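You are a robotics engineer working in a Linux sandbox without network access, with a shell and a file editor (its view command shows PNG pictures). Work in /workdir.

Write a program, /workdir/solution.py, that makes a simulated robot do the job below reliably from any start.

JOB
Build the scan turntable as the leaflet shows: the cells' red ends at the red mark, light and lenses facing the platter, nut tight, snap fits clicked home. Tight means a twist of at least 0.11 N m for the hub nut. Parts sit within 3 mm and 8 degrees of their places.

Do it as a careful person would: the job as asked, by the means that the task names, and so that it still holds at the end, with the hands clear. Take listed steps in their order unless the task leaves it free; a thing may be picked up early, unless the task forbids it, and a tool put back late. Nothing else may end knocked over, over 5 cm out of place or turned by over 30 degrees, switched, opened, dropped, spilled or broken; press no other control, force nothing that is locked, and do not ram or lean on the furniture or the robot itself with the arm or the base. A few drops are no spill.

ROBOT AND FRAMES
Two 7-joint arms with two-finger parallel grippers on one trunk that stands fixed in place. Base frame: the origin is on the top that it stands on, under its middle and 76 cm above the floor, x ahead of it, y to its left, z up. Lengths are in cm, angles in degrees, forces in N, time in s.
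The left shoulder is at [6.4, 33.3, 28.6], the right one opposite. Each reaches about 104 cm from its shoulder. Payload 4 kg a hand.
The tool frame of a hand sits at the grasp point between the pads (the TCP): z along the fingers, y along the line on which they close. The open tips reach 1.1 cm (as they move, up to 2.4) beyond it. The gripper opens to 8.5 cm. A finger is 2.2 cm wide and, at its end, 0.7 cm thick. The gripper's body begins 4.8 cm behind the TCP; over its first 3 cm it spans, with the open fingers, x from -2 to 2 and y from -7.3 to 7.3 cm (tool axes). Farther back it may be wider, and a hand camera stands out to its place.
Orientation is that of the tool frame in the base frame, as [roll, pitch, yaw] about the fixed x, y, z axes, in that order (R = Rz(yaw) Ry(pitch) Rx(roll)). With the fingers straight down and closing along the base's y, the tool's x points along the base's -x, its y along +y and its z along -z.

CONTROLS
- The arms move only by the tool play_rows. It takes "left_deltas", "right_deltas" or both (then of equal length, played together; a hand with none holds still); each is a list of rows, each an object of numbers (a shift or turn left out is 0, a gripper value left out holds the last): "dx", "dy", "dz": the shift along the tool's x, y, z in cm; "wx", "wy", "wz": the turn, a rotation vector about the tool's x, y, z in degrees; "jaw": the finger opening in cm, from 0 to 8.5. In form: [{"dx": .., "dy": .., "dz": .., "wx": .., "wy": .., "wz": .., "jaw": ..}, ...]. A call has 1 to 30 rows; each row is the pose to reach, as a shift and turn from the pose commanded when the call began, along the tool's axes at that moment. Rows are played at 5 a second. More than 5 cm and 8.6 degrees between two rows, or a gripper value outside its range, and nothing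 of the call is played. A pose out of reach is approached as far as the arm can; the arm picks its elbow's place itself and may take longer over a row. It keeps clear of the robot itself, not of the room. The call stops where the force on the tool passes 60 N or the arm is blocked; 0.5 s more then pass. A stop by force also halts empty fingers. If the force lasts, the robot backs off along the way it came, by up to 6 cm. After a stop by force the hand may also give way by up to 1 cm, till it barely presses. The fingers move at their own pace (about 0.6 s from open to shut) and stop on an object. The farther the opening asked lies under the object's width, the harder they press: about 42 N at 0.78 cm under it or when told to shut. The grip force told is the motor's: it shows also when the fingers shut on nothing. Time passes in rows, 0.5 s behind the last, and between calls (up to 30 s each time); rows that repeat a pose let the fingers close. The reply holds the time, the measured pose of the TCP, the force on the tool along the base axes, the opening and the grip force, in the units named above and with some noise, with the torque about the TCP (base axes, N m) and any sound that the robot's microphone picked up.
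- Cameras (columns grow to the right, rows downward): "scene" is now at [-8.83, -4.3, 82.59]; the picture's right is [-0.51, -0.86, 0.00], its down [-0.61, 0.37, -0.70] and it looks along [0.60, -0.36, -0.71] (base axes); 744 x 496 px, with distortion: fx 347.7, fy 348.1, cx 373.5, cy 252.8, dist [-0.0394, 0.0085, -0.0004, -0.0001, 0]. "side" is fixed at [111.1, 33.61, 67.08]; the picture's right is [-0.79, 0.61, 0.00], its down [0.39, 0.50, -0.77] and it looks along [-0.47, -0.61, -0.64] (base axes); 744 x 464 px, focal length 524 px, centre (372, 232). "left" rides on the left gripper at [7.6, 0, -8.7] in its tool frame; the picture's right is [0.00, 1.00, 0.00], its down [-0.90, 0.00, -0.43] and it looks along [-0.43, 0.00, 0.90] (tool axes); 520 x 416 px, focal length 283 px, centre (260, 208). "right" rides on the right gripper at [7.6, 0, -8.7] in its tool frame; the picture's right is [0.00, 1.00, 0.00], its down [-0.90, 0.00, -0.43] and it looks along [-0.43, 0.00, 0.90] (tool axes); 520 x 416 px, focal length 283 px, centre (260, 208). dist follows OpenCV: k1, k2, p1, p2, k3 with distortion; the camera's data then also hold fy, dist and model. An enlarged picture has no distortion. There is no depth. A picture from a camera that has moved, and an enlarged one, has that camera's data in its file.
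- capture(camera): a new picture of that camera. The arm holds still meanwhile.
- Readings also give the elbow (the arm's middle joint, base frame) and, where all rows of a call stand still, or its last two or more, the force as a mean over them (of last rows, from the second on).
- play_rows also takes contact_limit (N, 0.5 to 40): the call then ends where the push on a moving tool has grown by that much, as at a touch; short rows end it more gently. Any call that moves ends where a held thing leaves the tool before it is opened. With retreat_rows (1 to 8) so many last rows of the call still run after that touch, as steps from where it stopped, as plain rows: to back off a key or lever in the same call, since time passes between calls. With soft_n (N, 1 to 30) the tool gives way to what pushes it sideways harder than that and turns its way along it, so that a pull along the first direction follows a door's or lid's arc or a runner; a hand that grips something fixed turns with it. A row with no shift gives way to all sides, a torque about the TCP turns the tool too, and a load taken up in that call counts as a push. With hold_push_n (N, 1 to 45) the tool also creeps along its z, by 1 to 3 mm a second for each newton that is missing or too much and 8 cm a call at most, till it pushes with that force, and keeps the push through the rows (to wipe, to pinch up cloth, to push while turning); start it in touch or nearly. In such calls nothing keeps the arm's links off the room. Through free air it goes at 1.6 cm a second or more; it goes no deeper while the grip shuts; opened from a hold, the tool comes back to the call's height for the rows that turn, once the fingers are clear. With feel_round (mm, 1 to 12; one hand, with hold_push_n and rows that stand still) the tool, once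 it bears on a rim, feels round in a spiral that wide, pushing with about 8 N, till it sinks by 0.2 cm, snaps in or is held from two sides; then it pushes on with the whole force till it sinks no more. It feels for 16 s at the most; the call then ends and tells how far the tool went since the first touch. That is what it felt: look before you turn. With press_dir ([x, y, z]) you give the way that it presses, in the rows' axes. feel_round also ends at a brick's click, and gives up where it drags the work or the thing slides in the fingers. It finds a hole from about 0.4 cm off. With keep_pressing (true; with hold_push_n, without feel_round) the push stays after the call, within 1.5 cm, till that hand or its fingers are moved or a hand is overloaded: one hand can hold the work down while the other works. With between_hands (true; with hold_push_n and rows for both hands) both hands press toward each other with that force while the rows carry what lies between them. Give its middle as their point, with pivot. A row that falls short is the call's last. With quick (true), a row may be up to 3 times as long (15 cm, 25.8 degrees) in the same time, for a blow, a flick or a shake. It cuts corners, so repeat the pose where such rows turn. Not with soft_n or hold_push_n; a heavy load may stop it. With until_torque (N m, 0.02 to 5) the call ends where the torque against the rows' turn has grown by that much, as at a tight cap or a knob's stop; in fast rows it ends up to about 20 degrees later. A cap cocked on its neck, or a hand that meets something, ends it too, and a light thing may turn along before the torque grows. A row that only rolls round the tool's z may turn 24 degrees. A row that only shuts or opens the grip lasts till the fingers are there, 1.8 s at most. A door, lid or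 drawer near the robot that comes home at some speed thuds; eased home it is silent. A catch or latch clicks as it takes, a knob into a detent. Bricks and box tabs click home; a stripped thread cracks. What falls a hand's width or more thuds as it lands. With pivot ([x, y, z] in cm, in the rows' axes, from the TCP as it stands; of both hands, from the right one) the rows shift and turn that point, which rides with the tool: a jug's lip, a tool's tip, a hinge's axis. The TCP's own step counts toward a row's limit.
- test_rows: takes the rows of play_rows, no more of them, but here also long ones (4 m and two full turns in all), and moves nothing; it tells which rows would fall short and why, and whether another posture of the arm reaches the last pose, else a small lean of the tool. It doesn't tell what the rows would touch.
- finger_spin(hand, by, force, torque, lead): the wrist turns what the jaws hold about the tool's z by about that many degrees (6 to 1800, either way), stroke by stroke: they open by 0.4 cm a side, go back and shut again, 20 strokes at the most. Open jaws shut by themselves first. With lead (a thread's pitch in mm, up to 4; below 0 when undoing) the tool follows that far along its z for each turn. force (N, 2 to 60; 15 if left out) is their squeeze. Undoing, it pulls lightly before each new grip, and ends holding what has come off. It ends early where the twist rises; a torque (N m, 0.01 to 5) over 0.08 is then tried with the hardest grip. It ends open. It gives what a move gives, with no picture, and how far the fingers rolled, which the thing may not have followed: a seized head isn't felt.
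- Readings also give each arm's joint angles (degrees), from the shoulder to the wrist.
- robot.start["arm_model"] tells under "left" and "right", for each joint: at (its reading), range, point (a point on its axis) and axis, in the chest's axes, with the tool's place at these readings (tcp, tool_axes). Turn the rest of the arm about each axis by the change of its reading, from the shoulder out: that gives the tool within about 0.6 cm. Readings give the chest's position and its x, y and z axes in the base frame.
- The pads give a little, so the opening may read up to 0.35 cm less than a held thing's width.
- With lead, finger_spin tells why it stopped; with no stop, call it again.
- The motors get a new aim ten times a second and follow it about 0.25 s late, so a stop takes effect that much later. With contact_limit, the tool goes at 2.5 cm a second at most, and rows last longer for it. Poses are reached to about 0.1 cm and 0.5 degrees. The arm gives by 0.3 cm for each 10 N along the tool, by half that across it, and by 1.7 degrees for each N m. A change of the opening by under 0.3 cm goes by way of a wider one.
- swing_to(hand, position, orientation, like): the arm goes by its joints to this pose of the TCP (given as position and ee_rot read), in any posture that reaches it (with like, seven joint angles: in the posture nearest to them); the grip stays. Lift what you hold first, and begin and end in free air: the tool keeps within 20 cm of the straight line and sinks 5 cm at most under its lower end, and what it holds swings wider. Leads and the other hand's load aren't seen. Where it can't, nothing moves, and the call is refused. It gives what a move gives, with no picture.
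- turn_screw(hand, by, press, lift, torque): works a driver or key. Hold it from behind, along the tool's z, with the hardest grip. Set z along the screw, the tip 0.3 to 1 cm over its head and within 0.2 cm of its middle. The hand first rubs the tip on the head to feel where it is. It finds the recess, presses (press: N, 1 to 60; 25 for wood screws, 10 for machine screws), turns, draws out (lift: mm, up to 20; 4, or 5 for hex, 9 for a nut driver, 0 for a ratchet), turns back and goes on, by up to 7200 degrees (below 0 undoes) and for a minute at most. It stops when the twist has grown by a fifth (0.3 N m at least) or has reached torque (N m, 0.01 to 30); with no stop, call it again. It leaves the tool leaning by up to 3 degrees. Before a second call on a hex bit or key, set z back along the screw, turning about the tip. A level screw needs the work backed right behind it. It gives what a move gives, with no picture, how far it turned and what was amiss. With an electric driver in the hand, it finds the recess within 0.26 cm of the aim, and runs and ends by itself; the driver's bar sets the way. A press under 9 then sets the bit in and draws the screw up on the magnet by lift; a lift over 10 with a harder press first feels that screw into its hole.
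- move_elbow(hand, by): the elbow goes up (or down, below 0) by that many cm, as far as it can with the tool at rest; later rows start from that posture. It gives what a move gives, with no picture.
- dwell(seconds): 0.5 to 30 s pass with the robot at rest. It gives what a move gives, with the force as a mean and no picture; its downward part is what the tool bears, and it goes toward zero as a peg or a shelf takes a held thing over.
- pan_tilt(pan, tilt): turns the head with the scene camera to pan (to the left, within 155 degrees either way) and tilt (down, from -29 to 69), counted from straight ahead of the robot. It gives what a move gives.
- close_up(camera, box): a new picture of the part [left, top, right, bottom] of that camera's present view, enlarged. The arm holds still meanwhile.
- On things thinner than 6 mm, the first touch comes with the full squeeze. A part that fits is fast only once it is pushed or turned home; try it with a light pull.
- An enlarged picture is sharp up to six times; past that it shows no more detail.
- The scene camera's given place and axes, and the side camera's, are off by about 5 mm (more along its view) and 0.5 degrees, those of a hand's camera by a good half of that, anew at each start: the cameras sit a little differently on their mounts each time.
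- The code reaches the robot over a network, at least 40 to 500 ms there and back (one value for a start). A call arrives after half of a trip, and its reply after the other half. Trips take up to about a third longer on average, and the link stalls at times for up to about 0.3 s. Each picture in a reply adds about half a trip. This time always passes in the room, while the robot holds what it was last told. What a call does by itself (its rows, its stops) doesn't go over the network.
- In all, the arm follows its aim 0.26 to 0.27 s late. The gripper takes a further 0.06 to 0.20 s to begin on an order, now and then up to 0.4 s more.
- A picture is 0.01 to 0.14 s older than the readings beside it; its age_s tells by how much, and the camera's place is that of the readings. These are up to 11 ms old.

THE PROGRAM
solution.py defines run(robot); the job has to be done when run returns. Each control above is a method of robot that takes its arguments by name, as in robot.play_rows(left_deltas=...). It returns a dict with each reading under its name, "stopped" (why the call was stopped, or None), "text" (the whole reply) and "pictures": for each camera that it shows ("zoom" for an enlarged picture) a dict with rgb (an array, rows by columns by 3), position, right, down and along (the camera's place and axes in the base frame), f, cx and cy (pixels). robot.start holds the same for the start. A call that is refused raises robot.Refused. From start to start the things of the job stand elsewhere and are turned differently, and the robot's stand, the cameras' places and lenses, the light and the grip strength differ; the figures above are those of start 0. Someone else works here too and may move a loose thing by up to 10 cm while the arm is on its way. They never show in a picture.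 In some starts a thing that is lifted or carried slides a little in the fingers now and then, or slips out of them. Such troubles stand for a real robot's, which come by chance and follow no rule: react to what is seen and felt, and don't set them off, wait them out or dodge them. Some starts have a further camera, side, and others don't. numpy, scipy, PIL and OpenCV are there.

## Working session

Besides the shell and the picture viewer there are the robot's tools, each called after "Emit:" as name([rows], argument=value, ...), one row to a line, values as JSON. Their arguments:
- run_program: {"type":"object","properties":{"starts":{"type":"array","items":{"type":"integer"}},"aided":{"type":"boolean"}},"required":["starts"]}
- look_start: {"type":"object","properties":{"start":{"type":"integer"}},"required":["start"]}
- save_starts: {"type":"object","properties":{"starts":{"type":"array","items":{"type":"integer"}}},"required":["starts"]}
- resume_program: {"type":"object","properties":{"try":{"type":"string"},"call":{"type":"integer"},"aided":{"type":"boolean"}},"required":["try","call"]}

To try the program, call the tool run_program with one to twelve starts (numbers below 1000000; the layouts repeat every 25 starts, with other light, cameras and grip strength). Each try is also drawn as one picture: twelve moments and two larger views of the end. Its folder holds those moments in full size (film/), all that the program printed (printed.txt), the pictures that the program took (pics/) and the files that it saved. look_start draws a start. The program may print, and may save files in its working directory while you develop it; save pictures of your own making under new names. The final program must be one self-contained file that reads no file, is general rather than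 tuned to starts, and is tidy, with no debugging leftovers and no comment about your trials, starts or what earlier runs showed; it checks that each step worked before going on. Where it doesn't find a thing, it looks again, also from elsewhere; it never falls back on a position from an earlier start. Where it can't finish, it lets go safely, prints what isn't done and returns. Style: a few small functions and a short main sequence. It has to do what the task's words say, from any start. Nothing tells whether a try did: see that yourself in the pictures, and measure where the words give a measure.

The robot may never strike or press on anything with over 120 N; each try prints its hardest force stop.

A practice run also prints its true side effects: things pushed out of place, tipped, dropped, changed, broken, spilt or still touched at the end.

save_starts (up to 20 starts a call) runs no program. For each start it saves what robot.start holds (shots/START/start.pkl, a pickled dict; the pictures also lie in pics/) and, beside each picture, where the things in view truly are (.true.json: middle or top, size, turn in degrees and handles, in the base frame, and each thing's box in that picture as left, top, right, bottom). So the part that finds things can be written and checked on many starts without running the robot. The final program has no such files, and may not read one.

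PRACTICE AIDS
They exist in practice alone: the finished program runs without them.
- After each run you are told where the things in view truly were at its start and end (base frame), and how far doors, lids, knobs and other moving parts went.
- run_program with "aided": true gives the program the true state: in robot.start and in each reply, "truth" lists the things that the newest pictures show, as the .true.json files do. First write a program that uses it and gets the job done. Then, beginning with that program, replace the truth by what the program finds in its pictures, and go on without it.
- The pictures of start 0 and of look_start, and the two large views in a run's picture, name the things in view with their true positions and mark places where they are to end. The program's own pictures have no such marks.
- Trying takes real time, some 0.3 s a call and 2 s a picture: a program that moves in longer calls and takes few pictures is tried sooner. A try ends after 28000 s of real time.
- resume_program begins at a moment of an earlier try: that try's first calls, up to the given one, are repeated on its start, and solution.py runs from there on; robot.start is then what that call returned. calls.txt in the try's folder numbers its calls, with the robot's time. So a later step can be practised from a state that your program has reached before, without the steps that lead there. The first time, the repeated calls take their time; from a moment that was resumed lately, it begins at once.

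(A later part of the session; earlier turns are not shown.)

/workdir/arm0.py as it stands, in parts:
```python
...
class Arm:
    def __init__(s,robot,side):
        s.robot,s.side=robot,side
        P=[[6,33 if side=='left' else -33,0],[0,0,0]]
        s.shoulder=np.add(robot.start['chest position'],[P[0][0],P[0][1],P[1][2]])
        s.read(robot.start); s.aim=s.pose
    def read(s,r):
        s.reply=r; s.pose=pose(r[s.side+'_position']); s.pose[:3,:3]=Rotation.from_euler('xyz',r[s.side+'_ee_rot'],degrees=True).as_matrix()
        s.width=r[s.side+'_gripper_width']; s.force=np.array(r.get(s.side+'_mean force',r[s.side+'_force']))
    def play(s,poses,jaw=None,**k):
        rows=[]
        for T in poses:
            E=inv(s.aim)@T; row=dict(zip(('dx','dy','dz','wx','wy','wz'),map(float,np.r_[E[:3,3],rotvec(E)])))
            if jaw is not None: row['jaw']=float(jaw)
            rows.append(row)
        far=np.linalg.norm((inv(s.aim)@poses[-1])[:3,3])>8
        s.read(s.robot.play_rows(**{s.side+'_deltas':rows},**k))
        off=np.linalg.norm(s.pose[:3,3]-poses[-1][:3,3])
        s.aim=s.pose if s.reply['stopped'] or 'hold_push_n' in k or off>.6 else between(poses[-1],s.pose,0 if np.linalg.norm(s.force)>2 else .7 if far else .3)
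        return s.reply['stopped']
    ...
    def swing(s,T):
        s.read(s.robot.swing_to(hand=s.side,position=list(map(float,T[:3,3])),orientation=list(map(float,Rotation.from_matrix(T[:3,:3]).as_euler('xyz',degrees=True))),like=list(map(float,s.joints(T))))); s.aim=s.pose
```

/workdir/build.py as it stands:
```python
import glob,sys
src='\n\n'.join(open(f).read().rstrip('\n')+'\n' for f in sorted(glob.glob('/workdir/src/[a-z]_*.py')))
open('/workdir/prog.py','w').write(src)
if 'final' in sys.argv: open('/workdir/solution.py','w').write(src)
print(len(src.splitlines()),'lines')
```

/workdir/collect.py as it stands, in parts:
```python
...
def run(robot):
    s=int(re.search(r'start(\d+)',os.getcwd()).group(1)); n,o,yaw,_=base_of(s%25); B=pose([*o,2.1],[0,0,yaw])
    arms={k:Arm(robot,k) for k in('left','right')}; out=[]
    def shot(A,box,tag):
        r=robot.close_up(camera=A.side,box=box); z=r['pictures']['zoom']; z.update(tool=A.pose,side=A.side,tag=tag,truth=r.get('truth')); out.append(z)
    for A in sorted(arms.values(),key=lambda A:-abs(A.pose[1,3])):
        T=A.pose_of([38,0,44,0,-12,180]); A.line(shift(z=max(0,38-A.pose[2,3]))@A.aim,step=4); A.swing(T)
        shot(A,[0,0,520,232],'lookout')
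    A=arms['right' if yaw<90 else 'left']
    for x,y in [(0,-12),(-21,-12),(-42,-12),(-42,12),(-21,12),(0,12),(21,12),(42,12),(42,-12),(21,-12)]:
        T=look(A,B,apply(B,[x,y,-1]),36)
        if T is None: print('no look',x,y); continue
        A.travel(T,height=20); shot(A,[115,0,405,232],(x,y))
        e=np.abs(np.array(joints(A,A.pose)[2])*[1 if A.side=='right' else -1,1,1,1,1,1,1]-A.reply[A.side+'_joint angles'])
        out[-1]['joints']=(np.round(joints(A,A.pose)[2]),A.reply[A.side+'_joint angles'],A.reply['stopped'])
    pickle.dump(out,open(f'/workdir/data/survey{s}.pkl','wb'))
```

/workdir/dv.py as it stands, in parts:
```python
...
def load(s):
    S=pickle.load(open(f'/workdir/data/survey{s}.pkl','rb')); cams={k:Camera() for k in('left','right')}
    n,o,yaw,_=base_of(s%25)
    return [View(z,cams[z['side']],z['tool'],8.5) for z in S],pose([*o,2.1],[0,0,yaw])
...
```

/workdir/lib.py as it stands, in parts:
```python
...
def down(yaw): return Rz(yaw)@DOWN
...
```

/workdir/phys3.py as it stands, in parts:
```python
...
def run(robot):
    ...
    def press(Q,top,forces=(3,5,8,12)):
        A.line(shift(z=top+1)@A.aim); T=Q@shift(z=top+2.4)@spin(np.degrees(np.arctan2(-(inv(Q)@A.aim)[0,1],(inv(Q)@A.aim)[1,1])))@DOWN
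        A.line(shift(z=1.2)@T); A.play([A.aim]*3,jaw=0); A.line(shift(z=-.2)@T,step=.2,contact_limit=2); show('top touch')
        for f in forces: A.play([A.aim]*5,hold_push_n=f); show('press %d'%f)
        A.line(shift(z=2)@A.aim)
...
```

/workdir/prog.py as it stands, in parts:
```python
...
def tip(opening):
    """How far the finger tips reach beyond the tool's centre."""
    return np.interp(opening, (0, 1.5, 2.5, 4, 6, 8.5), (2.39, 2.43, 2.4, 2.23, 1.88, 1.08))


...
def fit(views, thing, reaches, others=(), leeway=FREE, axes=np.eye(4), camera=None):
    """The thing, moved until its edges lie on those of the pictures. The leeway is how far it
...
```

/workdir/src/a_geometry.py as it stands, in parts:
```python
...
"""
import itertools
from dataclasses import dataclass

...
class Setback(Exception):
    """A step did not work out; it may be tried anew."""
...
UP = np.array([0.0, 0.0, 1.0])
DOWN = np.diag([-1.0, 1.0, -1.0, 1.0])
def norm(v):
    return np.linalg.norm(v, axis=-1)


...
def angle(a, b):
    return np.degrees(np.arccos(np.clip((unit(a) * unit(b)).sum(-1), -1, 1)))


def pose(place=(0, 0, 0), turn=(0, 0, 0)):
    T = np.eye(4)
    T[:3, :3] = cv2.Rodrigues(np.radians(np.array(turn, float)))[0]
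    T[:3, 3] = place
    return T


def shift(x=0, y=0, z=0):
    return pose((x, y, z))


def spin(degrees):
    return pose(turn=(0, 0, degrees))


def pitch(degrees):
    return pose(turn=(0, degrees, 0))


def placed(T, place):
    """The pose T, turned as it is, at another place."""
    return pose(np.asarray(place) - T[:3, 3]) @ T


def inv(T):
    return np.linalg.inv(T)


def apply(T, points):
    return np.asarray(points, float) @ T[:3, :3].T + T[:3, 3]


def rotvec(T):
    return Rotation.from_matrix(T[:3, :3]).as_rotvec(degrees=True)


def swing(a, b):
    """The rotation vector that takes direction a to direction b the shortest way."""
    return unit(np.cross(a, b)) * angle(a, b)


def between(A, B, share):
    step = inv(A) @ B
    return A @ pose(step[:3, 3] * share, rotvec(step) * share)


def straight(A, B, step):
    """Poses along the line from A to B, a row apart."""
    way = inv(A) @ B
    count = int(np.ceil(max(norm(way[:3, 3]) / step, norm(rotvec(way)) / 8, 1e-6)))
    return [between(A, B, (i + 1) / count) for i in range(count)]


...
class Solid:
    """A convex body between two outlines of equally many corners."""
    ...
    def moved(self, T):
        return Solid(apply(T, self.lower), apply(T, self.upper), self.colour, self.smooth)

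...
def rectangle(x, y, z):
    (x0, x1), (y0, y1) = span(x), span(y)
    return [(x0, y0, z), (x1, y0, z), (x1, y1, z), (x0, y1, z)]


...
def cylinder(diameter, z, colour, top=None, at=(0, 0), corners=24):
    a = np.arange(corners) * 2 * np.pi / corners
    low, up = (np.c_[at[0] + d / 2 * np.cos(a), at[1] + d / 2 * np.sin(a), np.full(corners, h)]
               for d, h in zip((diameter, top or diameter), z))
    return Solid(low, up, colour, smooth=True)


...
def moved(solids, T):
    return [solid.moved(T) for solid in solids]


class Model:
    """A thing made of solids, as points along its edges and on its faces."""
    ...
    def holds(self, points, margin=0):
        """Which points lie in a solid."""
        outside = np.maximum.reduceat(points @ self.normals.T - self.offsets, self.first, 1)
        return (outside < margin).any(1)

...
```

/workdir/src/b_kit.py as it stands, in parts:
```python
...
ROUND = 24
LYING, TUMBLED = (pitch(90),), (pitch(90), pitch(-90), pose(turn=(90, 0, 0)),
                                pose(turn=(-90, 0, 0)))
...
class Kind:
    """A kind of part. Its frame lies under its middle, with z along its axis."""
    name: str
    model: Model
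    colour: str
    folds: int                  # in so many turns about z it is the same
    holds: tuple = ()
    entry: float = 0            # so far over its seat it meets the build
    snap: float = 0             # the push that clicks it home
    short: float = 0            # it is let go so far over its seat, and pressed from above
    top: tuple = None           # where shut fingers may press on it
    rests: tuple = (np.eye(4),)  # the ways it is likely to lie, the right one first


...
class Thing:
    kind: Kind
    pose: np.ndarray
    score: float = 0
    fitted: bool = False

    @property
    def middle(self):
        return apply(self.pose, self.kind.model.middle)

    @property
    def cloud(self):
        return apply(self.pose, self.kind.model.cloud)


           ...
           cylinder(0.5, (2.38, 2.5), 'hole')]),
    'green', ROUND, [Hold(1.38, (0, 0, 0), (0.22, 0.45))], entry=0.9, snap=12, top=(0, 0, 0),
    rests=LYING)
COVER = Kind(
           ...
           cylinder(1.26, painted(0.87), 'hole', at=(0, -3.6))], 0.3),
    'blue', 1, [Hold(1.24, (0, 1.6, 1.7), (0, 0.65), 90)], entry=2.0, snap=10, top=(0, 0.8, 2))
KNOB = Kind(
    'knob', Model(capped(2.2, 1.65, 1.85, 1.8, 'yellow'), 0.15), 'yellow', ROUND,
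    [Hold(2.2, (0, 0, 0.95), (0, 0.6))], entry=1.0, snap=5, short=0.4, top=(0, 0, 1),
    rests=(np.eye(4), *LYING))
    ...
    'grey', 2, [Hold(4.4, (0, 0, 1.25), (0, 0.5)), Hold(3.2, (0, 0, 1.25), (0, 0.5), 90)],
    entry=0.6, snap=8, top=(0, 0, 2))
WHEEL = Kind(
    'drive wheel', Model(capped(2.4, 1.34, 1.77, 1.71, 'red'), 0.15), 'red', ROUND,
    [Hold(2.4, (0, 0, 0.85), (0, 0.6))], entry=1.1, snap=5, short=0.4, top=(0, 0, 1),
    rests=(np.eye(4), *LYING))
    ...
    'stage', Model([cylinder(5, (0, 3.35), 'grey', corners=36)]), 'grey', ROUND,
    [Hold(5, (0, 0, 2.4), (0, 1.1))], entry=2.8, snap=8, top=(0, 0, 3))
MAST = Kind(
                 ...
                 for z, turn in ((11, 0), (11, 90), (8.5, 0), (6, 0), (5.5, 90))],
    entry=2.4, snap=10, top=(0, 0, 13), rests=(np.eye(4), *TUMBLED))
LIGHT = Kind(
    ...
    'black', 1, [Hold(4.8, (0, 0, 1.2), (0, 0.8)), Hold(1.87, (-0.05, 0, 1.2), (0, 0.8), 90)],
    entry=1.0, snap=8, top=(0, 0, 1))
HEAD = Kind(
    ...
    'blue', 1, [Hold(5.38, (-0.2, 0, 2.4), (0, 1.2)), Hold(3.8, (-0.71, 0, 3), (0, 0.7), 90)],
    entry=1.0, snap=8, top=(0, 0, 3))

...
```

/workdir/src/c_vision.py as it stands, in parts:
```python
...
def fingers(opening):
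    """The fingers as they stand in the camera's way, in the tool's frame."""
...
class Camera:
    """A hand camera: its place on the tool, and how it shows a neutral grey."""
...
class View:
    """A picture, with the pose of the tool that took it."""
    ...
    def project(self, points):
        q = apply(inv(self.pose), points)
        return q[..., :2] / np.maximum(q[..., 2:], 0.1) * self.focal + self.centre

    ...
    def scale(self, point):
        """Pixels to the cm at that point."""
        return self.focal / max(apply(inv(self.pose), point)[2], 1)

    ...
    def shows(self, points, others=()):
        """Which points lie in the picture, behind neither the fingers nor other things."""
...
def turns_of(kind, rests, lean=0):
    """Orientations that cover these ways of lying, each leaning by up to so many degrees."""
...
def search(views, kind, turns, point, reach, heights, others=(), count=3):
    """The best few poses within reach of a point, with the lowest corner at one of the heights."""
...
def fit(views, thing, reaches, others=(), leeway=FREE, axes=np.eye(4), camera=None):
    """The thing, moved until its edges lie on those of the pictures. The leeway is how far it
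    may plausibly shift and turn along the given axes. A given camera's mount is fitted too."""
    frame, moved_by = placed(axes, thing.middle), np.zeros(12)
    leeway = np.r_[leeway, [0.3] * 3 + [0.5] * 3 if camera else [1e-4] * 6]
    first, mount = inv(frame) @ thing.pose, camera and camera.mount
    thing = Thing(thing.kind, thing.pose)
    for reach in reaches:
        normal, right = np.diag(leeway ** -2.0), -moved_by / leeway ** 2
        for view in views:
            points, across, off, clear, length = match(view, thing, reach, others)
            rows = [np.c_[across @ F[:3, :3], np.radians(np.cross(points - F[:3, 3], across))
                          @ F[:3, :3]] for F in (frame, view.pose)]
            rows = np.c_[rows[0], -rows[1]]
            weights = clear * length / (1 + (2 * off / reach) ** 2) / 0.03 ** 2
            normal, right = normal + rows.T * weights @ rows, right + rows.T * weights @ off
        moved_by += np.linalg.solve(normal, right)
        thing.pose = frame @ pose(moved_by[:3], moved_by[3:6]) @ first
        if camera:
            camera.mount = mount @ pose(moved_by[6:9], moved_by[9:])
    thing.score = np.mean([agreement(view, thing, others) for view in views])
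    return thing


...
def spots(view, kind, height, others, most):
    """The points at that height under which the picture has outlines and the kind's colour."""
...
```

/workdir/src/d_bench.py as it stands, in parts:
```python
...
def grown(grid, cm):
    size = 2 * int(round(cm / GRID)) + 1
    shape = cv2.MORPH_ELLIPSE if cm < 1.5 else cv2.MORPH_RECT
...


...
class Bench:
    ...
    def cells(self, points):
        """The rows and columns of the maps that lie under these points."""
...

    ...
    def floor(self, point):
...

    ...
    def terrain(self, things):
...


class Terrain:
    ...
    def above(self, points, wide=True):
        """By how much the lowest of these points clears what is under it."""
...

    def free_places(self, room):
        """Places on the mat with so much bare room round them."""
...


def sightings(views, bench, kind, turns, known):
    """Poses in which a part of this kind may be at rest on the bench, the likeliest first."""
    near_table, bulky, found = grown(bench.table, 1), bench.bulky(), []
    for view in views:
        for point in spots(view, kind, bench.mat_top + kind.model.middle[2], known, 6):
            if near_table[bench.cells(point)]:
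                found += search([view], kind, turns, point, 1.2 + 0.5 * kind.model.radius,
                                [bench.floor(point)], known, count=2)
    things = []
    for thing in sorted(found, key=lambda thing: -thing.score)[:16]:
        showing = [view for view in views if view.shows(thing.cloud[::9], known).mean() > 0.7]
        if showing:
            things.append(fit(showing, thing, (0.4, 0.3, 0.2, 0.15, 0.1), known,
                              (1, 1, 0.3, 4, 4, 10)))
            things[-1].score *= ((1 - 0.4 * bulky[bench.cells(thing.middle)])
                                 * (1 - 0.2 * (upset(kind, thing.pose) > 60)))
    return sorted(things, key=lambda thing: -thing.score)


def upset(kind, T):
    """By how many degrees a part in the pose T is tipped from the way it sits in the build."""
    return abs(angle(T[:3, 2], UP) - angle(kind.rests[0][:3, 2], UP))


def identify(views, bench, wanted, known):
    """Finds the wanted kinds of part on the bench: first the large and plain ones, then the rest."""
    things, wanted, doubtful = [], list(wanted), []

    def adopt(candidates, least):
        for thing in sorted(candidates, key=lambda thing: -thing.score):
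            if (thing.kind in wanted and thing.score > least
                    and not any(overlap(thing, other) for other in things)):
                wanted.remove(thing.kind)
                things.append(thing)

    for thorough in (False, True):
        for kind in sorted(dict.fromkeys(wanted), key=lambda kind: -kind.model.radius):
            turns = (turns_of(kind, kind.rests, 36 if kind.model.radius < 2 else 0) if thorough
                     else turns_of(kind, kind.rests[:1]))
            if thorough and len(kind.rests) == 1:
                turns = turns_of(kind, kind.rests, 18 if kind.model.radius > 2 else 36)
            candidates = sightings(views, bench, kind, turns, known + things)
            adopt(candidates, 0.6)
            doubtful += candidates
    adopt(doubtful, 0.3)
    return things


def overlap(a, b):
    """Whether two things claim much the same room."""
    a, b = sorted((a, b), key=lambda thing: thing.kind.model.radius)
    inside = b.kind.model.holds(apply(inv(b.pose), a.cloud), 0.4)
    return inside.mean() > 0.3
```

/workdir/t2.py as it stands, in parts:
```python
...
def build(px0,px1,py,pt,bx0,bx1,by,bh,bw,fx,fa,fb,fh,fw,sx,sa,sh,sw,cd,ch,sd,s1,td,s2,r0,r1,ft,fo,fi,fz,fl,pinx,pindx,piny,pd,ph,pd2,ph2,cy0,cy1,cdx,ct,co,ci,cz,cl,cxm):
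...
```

View /workdir/pics/m.png

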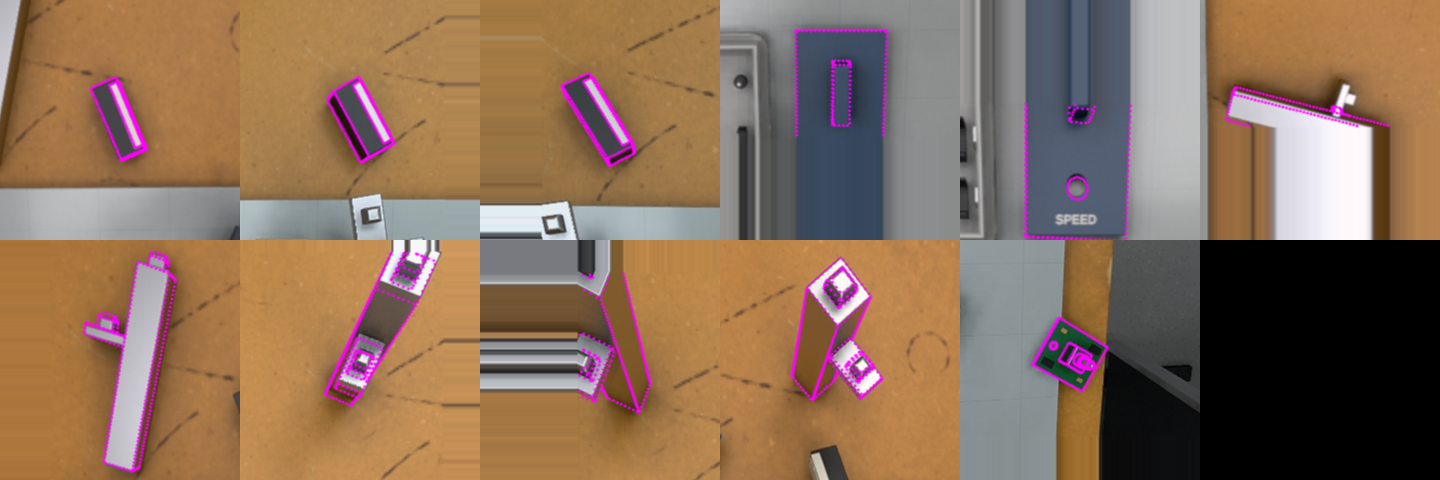

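```bash
cd /workdir && python - <<'E'
s=open('/workdir/src/d_bench.py').read()
a=s.index("def sightings(")
s=s[:a]+'''def upset(kind, T):
    """By how many degrees a part in the pose T is tipped from the way it sits in the build."""
    return abs(angle(T[:3, 2], UP) - angle(kind.rests[0][:3, 2], UP))


def shares(views, thing, others):
    """How much of the thing each view shows."""
    return np.array([view.shows(thing.cloud[::9], others).mean() for view in views])


def sightings(views, bench, kind, known, thorough):
    """Poses in which a part of this kind may be at rest on the bench, the likeliest first."""
    lean = 36 if kind.model.radius < 2 else 18 if len(kind.rests) == 1 else 0
    turns = turns_of(kind, kind.rests, lean) if thorough else turns_of(kind, kind.rests[:1])
    on_table, bulky, found, things = grown(bench.table, 0.5), bench.bulky(), [], []
    for view in views:
        for point in spots(view, kind, bench.mat_top + kind.model.middle[2], known, 6):
            if on_table[bench.cells(point)]:
                found += search([view], kind, turns, point, 1.2 + 0.5 * kind.model.radius,
                                [bench.floor(point)], known, count=2)
    for thing in sorted(found, key=lambda thing: -thing.score)[:12]:
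        shown = shares(views, thing, known)
        if shown.sum() > 0.7:
            thing = fit(list(itertools.compress(views, shown > 0.5 * shown.max())), thing,
                        (0.4, 0.3, 0.2, 0.15, 0.1), known, (1, 1, 0.3, 4, 4, 10))
            cell = bench.cells(thing.middle)
            thing.score *= (on_table[cell] * (1 - 0.4 * bulky[cell])
                            * (1 - 0.15 * (upset(kind, thing.pose) > 60)))
            things.append(thing)
    return sorted(things, key=lambda thing: -thing.score)


def identify(views, bench, wanted, known):
    """Finds the wanted kinds of part on the bench, the large and plain ones first."""
    things, wanted, doubtful = [], list(wanted), []

    def adopt(candidates, least):
        for thing in sorted(candidates, key=lambda thing: -thing.score):
            free, shown = shares(views, thing, things), shares(views, thing, [])
            if thing.kind in wanted and thing.score > least and (free >= 0.6 * shown - 0.1).all():
                wanted.remove(thing.kind)
                things.append(thing)

    for thorough in (False, True):
        for kind in sorted(dict.fromkeys(wanted), key=lambda kind: -kind.model.radius):
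            candidates = sightings(views, bench, kind, known + things, thorough)
            adopt(candidates, 0.6)
            doubtful += candidates
    adopt(doubtful, 0.3)
    return things
'''
open('/workdir/src/d_bench.py','w').write(s)
s=open('/workdir/src/b_kit.py').read()
for a,b in (("top=(0, 0, 0),\n    rests=LYING","top=(0, 0, 0.69),\n    rests=LYING"),("top=(0, 0.8, 2))","top=(0, 1.2, 2.45))"),
  ("entry=1.0, snap=5, short=0.4, top=(0, 0, 1)","entry=1.0, snap=5, short=0.4, top=(0, 0, 1.8)"),("snap=8, top=(0, 0, 2))","snap=8, top=(0, 0, 3))"),
  ("entry=1.1, snap=5, short=0.4, top=(0, 0, 1)","entry=1.1, snap=5, short=0.4, top=(0, 0, 1.71)"),("entry=2.8, snap=8, top=(0, 0, 3))","entry=2.8, snap=8, top=(0, 0, 3.35))"),
  ("top=(0, 0, 13)","top=(0, 0, 13.42)"),("entry=1.0, snap=8, top=(0, 0, 1))","entry=1.0, snap=8, top=(0, 0, 2))"),("entry=1.0, snap=8, top=(0, 0, 3))","entry=1.0, snap=8, top=(0, 0, 3.48))"),
  ("# where shut fingers may press on it","# where, from its seat, shut fingers may press on it"),("    fitted: bool = False\n","    fast: bool = False          # it has clicked home, or is tight\n")):
    assert a in s,a; s=s.replace(a,b)
open('/workdir/src/b_kit.py','w').write(s)
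s=open('/workdir/src/a_geometry.py').read()
s=s.replace("import itertools\n","import functools\nimport itertools\nimport re\n")
s=s.replace('''    return np.asarray(points, float) @ T[:3, :3].T + T[:3, 3]''','''    return np.asarray(points, float) @ T[:3, :3].T + T[:3, 3]''')
open('/workdir/src/a_geometry.py','w').write(s)
E
cat > src/e_arm.py <<'E'
# ---------------------------------------------------------------- the arm

UPPER_ARM, FOREARM, HAND = 42.1, 31.4, 31.0
NEAREST, FARTHEST = 26.5, 72.3
WIDE_OPEN = 8.5


class Arm:
    """One arm. Rows count from the pose last commanded, which is kept track of as the aim."""

    def __init__(self, robot, side):
        self.robot, self.side, self.sign = robot, side, 1 if side == 'right' else -1
        self.shoulder = np.add(robot.start['chest position'], (6, -33 * self.sign, 0))
        self.camera, self.heard = Camera(), []
        self.read(robot.start)
        self.aim = self.pose

    def read(self, reply):
        self.pose = pose(reply[self.side + '_position'])
        self.pose[:3, :3] = Rotation.from_euler('xyz', reply[self.side + '_ee_rot'], True).as_matrix()
        self.opening = reply[self.side + '_gripper_width']
        self.angles = np.array(reply[self.side + '_joint angles'])
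        self.force = np.array(reply.get(self.side + '_mean force', reply[self.side + '_force']))

    def call(self, control, **arguments):
        try:
            reply = getattr(self.robot, control)(**arguments)
        except self.robot.Refused as refusal:
            raise Setback(f'{control} was refused: {refusal}') from None
        self.heard += re.findall(r'\b(snap|pop)', ' '.join(re.findall('heard.*', reply['text'])))
        if self.side + '_position' in reply:
            self.read(reply)
        return reply

    def act(self, control, **arguments):
        """A control that moves this hand in its own way."""
        reply = self.call(control, hand=self.side, **arguments)
        self.aim = self.pose
        return reply

    # -- postures, with the elbow up

    def joints(self, T):
        """For one pose or many: the wrist's distance from the shoulder, and the joint angles."""
        x, y, height = np.moveaxis(T[..., :3, 3] - HAND * T[..., :3, 2] - self.shoulder, -1, 0)
        out, heading = np.hypot(x, y), np.arctan2(y, x)
        far = np.hypot(out, height)
        bend = np.arccos(np.clip((far ** 2 - UPPER_ARM ** 2 - FOREARM ** 2)
                                 / (2 * UPPER_ARM * FOREARM), -1, 1))
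        lean = np.arctan2(out, height) - np.arctan2(FOREARM * np.sin(bend),
                                                    UPPER_ARM + FOREARM * np.cos(bend))
        forearm = Rotation.from_euler('ZY', np.stack([heading, lean + bend], -1)).as_matrix()
        R = np.swapaxes(forearm, -1, -2) @ T[..., :3, :3]
        return far, np.degrees([self.sign * heading, lean, 0 * lean, bend,
                                -self.sign * np.arctan2(R[..., 1, 2], R[..., 0, 2]),
                                np.arccos(np.clip(R[..., 2, 2], -1, 1)),
                                -self.sign * np.arctan2(-R[..., 2, 1], R[..., 2, 0])])

    def strain(self, T):
        """How awkward these poses are for the arm; infinite for those out of its reach."""
        far, (_, lean, _, _, twist, flex, roll) = self.joints(T)
        easy = ((NEAREST < far) & (far < FARTHEST) & (lean > -25) & (10 < flex) & (flex < 112)
                & (abs(twist) < 95) & (abs(roll) < 160))
        return np.where(easy, 0.03 * abs(roll) + 0.3 * np.maximum(abs(roll) - 135, 0)
                        + 4 * np.maximum(abs(far - 49.5) - 21, 0), np.inf)

    def posture(self, T):
        """A pose as the wrist's reach, heading and height, and the tool's lean and roll."""
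        x, y, height = T[:3, 3] - HAND * T[:3, 2] - self.shoulder
        heading = np.degrees(np.arctan2(y, x))
        tool = spin(-heading) @ T
        lean = swing(-UP, tool[:3, 2])
        upright = pose(turn=-lean) @ tool
        roll = np.degrees(np.arctan2(-upright[0, 1], upright[1, 1]))
        likely = 180 + self.sign * self.joints(T)[1][6]
        return np.array([np.hypot(x, y), heading, height, *lean[:2],
                         likely + (roll - likely + 180) % 360 - 180])

    def pose_of(self, posture, lift=0):
        out, heading, height, *lean, roll = posture
        height += lift
        out = min(out, np.sqrt(max((FARTHEST + 0.4) ** 2 - height ** 2, 1)))
        return (pose(self.shoulder) @ spin(heading) @ pose((out, 0, height), (*lean, 0))
                @ spin(roll) @ DOWN @ shift(z=HAND))

    # -- moves

    def play(self, poses, jaw=None, **options):
        """Goes through these poses; returns why it stopped early, or None."""
        for first in range(0, len(poses), 30):
            start, batch = self.aim, poses[first:first + 30]
            steps = [inv(start) @ T for T in batch]
            rows = [dict(zip(('dx', 'dy', 'dz', 'wx', 'wy', 'wz'),
                             map(float, (*step[:3, 3], *rotvec(step)))),
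                         **({} if jaw is None else {'jaw': float(jaw)})) for step in steps]
            stopped = self.call('play_rows', **{self.side + '_deltas': rows}, **options)['stopped']
            if stopped or 'hold_push_n' in options or norm((self.pose - batch[-1])[:3, 3]) > 0.6:
                self.aim = self.pose
            else:
                trust = 0.7 if norm(steps[-1][:3, 3]) > 8 else 0.3
                self.aim = between(batch[-1], self.pose, trust * (norm(self.force) < 2.5))
            if stopped and 'left the tool' in stopped:
                raise Setback('it slipped out of the fingers')
            if stopped:
                return stopped
        return None

    def line(self, T, step=2.0, **options):
        return self.play(straight(self.aim, T, step), **options)

    def settle(self, T):
        """Goes to a pose near by, and corrects until the tool is truly there."""
        self.line(T, 1)
        for _ in range(5):
            if norm((self.pose - T)[:2, 3]) > 0.04:
                self.play([T])

    def jaws(self, opening):
        self.play([self.aim] * 2, jaw=opening)

    def push(self, force, **options):
        """Presses straight down."""
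        self.play([self.aim] * 5, hold_push_n=force, press_dir=list(-self.aim[2, :3]), **options)

    def swing_to(self, T):
        turn = Rotation.from_matrix(T[:3, :3]).as_euler('xyz', True)
        self.act('swing_to', position=T[:3, 3].tolist(), orientation=turn.tolist(),
                 like=self.joints(T)[1].tolist())

    def travel(self, goal, terrain, load=None, jaw=None):
        """Goes round the shoulder to the goal, as low as the terrain lets the hand and its load."""
        points = hand(*[round(self.opening, 1)] * 2 if load else (0, WIDE_OPEN)).cloud
        if load:
            points = np.vstack([points, apply(inv(self.pose), load.cloud[::3])])
        start, end = self.posture(self.aim), self.posture(goal)
        way = end - start
        tilt = norm(way[3:5])
        length = norm(way[[0, 2]]) + np.radians(abs(way[1]) * (end[0] + 20) + tilt * HAND)
        count = int(max(length / (2.5 if load else 3.5), (abs(way[1] + way[5]) + tilt) / 7.5)) + 1
        postures = np.linspace(start, end, count + 1)
        lifts = [max(0, 1.5 - terrain.above(apply(self.pose_of(p), points))) for p in postures]
        lifts = ndimage.maximum_filter(lifts, 3)
        lifts = np.minimum(np.maximum.accumulate(lifts), np.maximum.accumulate(lifts[::-1])[::-1])
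        route = [self.pose_of(posture, lift) for posture, lift in zip(postures, lifts)]
        rise = straight(self.aim, route[0], 1.2 if load else 3) + route[:1]
        across = [T for a, b in zip(route, route[1:]) for T in straight(a, b, 4.8)]
        if self.play(rise + across + route[-1:] + straight(route[-1], goal, 2), jaw=jaw):
            raise Setback('the arm was stopped on its way')
        if abs(self.angles[2]) > 25:
            self.act('move_elbow', by=25)
            self.line(goal)

    def picture(self, point=None, radius=0):
        """A view of what lies within the radius round a point, or of all that the camera sees."""
        whole = View(self.robot.start['pictures'][self.side], self.camera, self.pose, self.opening)
        box = np.r_[0, 0, whole.size]
        if point is not None:
            half = np.round(np.clip(radius * whole.scale(point), 36, 200) / 4) * np.array([5, 4])
            middle = np.clip(np.round(whole.project(point)), half, whole.size - half)
            box = np.r_[middle - half, middle + half]
        reply = self.call('close_up', camera=self.side, box=[int(edge) for edge in box])
        return View(reply['pictures']['zoom'], self.camera, self.pose, self.opening)
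E
cat > src/f_plan.py <<'E'
# ---------------------------------------------------------------- choosing a grip

class Hand:
    """The room that the hand takes while its fingers go from an opening to a width."""

    def __init__(self, width, opening):
        end, inner, outer = tip(width), width / 2 + 0.1, opening / 2
        finger = [box(2.2, (inner, outer + 0.7), (end - 1.9, end), 'black'),
                  box(2.3, (inner, outer + 1.35), (end - 3.3, end - 1.9), 'black')]
        link = Solid(rectangle(4.4, (inner, 7.6), -4.8),
                     rectangle(3, (inner, outer + 2.2), end - 3.3), 'black')
        self.fingers = Model(finger + moved(finger, spin(180)), 0.3)
        self.links = Model([link, link.moved(spin(180)), box(4.4, 8, (-5, end - 4.4), 'black')], 0.5)
        self.body = Model([box(4, 14.6, (-8, -4.8), 'black'), box((0, 10.5), 10, (-13, -6.8), 'black'),
                           cylinder(9.4, (-36, -7.5), 'black', corners=8)], 1.3)
        self.cloud = np.vstack([self.fingers.cloud[::6], self.links.cloud[::4], self.body.cloud])

    def clears(self, T, terrain):
        return (terrain.above(apply(T, self.fingers.cloud), wide=False) > 0.12
                and terrain.above(apply(T, self.links.cloud), wide=False) > 0.3
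                and terrain.above(apply(T, self.body.cloud)) > 1)

    def spares(self, points):
        """Whether these points, in the tool's frame, all lie outside the hand."""
        return not any(model.holds(points).any() for model in (self.fingers, self.links, self.body))


hand = functools.lru_cache(None)(Hand)


@dataclass
class Grip:
    tool: np.ndarray            # in the frame of the part
    hold: Hold
    opening: float
    cost: float

    @property
    def hand(self):
        return hand(self.hold.width, self.opening)


@functools.lru_cache(None)
def grips_of(kind):
    """The ways to take a part, from all round each of its holds; the surest first."""
    grips = []
    for hold, flip, lean, aside, shallow, tight in itertools.product(
            kind.holds, (0, 180)[:1 + kind.folds % 2], range(-180, 180, 10), (0, -0.5, 0.5),
            (0, 0.5, 1), (0, 1)):
        depth = np.interp(shallow, (0, 1), hold.depth[::-1])
        tool = (pose(hold.point) @ spin(hold.turn + flip) @ pitch(lean) @ DOWN
                @ shift(aside, 0, depth - tip(hold.width)))
        grips.append(Grip(tool, hold, hold.width + (0.7 if tight else 1.3),
                          12 * shallow + 18 * shallow ** 2 + 24 * abs(aside) + 14 * tight))
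    return sorted(grips, key=lambda grip: grip.cost)


def likenesses(kind, T):
    """All the poses in which a part looks as it does in T; a round one has its y level first."""
    if kind.folds == ROUND:
        T = T @ spin(np.degrees(np.arctan2(T[2, 1], T[2, 0])))
    return np.array([T @ spin(360 * k / kind.folds) for k in range(kind.folds)])


def tilts(tools):
    return angle(tools[..., :3, 2], -UP)


def options(arm, poses, grips, steepest):
    """For each grip and each pose of the part, what it costs to hold it so."""
    tools = (poses @ np.array([grip.tool for grip in grips])[:, None]).reshape(-1, 4, 4)
    costs = np.where(tilts(tools) < steepest, tilts(tools), np.inf)
    i = np.isfinite(costs)
    if i.any():
        costs[i] += (arm.strain(tools[i]) + arm.strain(shift(z=4) @ tools[i])) / 2
    return costs.reshape(len(grips), -1)


@dataclass
class Plan:
    grip: Grip
    start: np.ndarray
    goal: np.ndarray


def plan_move(arm, terrain, kind, starts, goals, steepest):
    """The easiest grip with which a part can be taken from one of the starts to one of the goals."""
    grips = grips_of(kind)
    taking, leaving = options(arm, starts, grips, 63), 1.5 * options(arm, goals, grips, steepest)
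    levers = [norm((starts[0, :3, :3] @ (grip.hold.point - kind.model.middle))[:2]) for grip in grips]
    own = np.array([grip.cost for grip in grips]) + 4 * np.array(levers)
    least, best, plan = own + taking.min(1) + leaving.min(1), np.inf, None

    def easiest(poses, costs, grip):
        return next((k for k in np.argsort(costs) if costs[k] < np.inf
                     and grip.hand.clears(poses[k] @ grip.tool, terrain)), None)

    for i in np.argsort(least):
        if least[i] >= best:
            break
        grip = grips[i]
        if grip.hand.spares(apply(inv(grip.tool), kind.model.cloud[::2])):
            start = easiest(starts, taking[i], grip)
            goal = None if start is None else easiest(goals, leaving[i], grip)
            if goal is not None and own[i] + taking[i, start] + leaving[i, goal] < best:
                best = own[i] + taking[i, start] + leaving[i, goal]
                plan = Plan(grip, starts[start], goals[goal])
    return plan


def plan_respite(arm, terrain, part):
    """A move to a free place within easy reach, where the part lies more as it will be needed."""
    kind, model = part.kind, part.kind.model
    rests = [kind.rests[0]] + [rest for rest in TUMBLED
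                               if 45 < upset(kind, rest) < upset(kind, part.pose) - 45]
    for skew, rest, room in itertools.product((0, 15, -15), rests, (4, 2, 1)):
        lying = apply(rest, model.cloud - model.middle)
        places = terrain.free_places(norm(lying[:, :2]).max() + room)
        effort = (norm(places - part.middle) + 8 * np.maximum(
            abs(norm((places - arm.shoulder)[:, :2]) - 48) - 14, 0))
        effort[norm((places - part.middle)[:, :2]) < 3] = np.inf
        goals = [pose(place - lying[:, 2].min() * UP) @ spin(turn) @ rest @ shift(*-model.middle)
                 for place in places[np.argsort(effort)[:12:4]] for turn in range(0, 360, 15)]
        start = pose(part.middle) @ spin(skew) @ pose(-part.middle) @ part.pose
        plan = goals and plan_move(arm, terrain, kind, likenesses(kind, start), np.array(goals), 63)
        if plan:
            return plan
    raise Setback('there is no way to take hold of it')


def plan_touch(arm, terrain, point, width, opening, leans=(0,)):
    """A pose that puts the finger tips on a point from above."""
    tools = np.array([pose(point) @ spin(turn) @ pitch(lean) @ DOWN @ shift(z=-tip(width))
                      for turn in range(0, 360, 15) for lean in leans])
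    costs = tilts(tools) + arm.strain(tools)
    for i in np.argsort(costs):
        if costs[i] < np.inf and hand(width, opening).clears(shift(z=0.3) @ tools[i], terrain):
            return tools[i]
    raise Setback('there is no room for the hand')


@functools.lru_cache(None)
def outlooks(turn_step):
    """Camera poses all round a point, which they show in the part of the picture without fingers."""
    return np.array([spin(heading) @ pitch(tilt) @ spin(turn - heading) @ DOWN
                     for tilt in range(0, 61, 10) for heading in range(0, 360, 20 if tilt else 360)
                     for turn in range(0, 360, turn_step)])


def plan_look(arm, terrain, point, distance, tilt, earlier=(), turn_step=30):
    """A pose of the tool from which the camera sees a point, at about that tilt from above and
    from another side than the earlier views."""
    cameras = placed(terrain.bench.frame, point) @ outlooks(turn_step) @ shift(z=-distance)
    tools = cameras @ pose(turn=(-15, 0, 0)) @ inv(arm.camera.mount)
    rolls = arm.joints(tools)[1][6]
    costs = (arm.strain(tools) + abs(tilts(cameras) - tilt) + 0.15 * tilts(tools)
             + 0.06 * abs(rolls - arm.angles[6]))
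    for view in earlier:
        costs += np.maximum(50 - angle(cameras[:, :3, 2], point - view.eye), 0)
    for i in np.argsort(costs):
        sight = point + np.linspace(4, distance, 30)[:, None] * -cameras[i, :3, 2]
        if (costs[i] < np.inf and terrain.above(apply(tools[i], hand(0, WIDE_OPEN).cloud)) > 2.5
                and terrain.above(sight, wide=False) > -0.5):
            return tools[i]
    raise Setback('there is no way to see the place')
E
python - <<'E'
import sys; sys.path.insert(0,'/workdir')
import os; os.system('python /workdir/build.py')
from dv import *
class R: 
    start=pickle.load(open('/workdir/shots/2/start.pkl','rb'))
print([k for k in R.start]); 
for s in (2,8,16,17):
  for z in pickle.load(open(f'/workdir/data/survey{s}.pkl','rb'))[2:12:4]:
    A=Arm(R,z['side']); print(z['side'],A.joints(z['tool'])[1].round(),z['joints'][1],A.posture(z['tool']).round(), abs(A.pose_of(A.posture(z['tool']))-z['tool']).max().round(3))
E
grep -h -i -m3 -E "heard|stroke|twist" runs/01[3-9]*/*.txt | cut -c1-400 | head -12
```

```text
1233 lines
['stopped', 'text', 't', 'left_position', 'left_ee_rot', 'left_force', 'left_wrist_torque', 'left_gripper_width', 'left_finger_force', 'left_joint angles', 'left_elbow', 'right_position', 'right_ee_rot', 'right_force', 'right_wrist_torque', 'right_gripper_width', 'right_finger_force', 'right_joint angles', 'right_elbow', 'chest position', 'chest axes', 'head pan, tilt', 'pictures', 'arm_model']
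right [-7. 25.  0. 81. -9. 67. 55.] [-10.8, 25.6, -5.2, 81.0, -6.6, 67.1, 53.3] [ 48.  -7.  29.   8.  -6. 232.] 0.0
right [ -7.   5.   0. 109.  -7.  75. 144.] [-23.9, 5.9, -18.5, 108.4, -5.1, 74.3, 142.3] [ 32.  -7.  29.   7.   8. 322.] 0.0
right [24. 55.  0. 35.  7. 65. 20.] [24.1, 55.4, 0.3, 35.0, 6.5, 64.7, 20.7] [ 66.  24.  24.  -6. -25. 202.] 0.0
left [-10.  13.   0. 100.   7.  59. -38.] [-0.9, 12.7, 11.3, 99.8, 4.0, 58.9, -34.9] [ 38.  10.  29.   6.  -9. 215.] 0.0
left [ 35.  19.   0.  90.  11.  69. -84.] [43.3, 19.2, 11.3, 90.8, 7.0, 68.1, -80.2] [ 44. -35.  29.  10.  -2. 260.] 0.0
left [-56.  20.   0.  90.  11.  69. -83.] [-30.0, 22.0, 37.1, 90.7, -3.3, 68.1, -68.8] [ 44.  56.  29.  10.  -2. 259.] 0.0
left [-10.  13.   0. 100.   7.  59. -38.] [-1.1, 12.5, 11.5, 99.9, 3.5, 59.0, -34.5] [ 38.  10.  29.   6.  -9. 215.] 0.0
left [ 35.  20.   0.  90.  11.  69. -84.] [43.4, 19.6, 11.6, 90.6, 6.8, 67.9, -79.9] [ 44. -35.  29.  10.  -2. 260.] 0.0
left [-56.  20.   0.  90.  11.  69. -83.] [-30.8, 21.5, 36.2, 90.9, -2.6, 67.8, -69.3] [ 44.  56.  29.  11.  -2. 259.] 0.0
right [-7. 26.  0. 80. -9. 68. 55.] [-10.7, 25.9, -5.5, 80.4, -5.9, 67.5, 53.0] [ 48.  -7.  29.   8.  -6. 232.] 0.0
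right [ -6.   5.   0. 109.  -7.  75. 144.] [-23.8, 5.8, -18.7, 108.6, -4.9, 74.3, 141.7] [ 32.  -6.  29.   6.   8. 321.] 0.0
right [24. 56.  0. 33.  6. 66. 22.] [23.5, 55.8, -0.5, 33.2, 6.4, 66.3, 21.5] [ 66.  24.  24.  -6. -25. 203.] 0.0
push 20 [ 0.2  -0.02  0.09] w 1.34 F [ 0.61  1.54 13.  ] right joints allow a turn about the tool's z of: [100.0, -360.0] | heard: snap
push 10 [-0.02 -0.01  0.04] w 1.36 F [-0.99 -0.91  5.43] heard: snap
touch [ 0.06 -0.07 -0.05] w 1.24 F [ 2.8 -1.2 -2.1] heard: snap | stopped in row 20 (right hand): the force on the tool changed by as much as
touch [0.14 0.01 0.11] w 4.4 F [ 2.3 -1.6 -2.3] heard: snap | stopped in row 20 (right hand): the force on the tool changed by as much as
feel 2.0s [-0.01 -0.04 -0.06] w 1.39 F [-0.99  0.89  4.96] the right tool went since the first touch: [0.0, 0.01, -0.34 | heard: snap | stopped in row 3 (right hand): it sank and bears again, or i
the right tool went since the first touch: [0.0, 0.01, -0.34] | heard: snap | stopped in row 3 (right hand): it sank and bears again, or is held from two sides; the commanded pose is now the measured one
touch [-0.02 -0.05 -0.  ] w 1.19 F [ 1.2 -0.6 -2.4] heard: snap | stopped in row 20 (right hand): the force on the tool change
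-0.1 [ 0.14 -0.01  0.02] [-1.  -4.2  2.4] heard: snap
-0.1 [-0.04  0.04 -0.01] [-0.8 -1.   0.1] heard: snap
lift [-7.77  0.05  4.58] w 2.4 F [ 0.8  0.8 -0.2] heard: pop | stopped in row 3 (right hand): the force on the to
in [-7.79  0.    2.97] w 4.39 F [ 0.2 -0.6 -2.1] heard: snap | stopped in row 12 (right hand): the force on the t
top touch [-7.74  0.03  6.08] w 0.0 F [-0.6 -0.7 -0.4] heard: snap | stopped in row 7 (right hand): the force on the to
```

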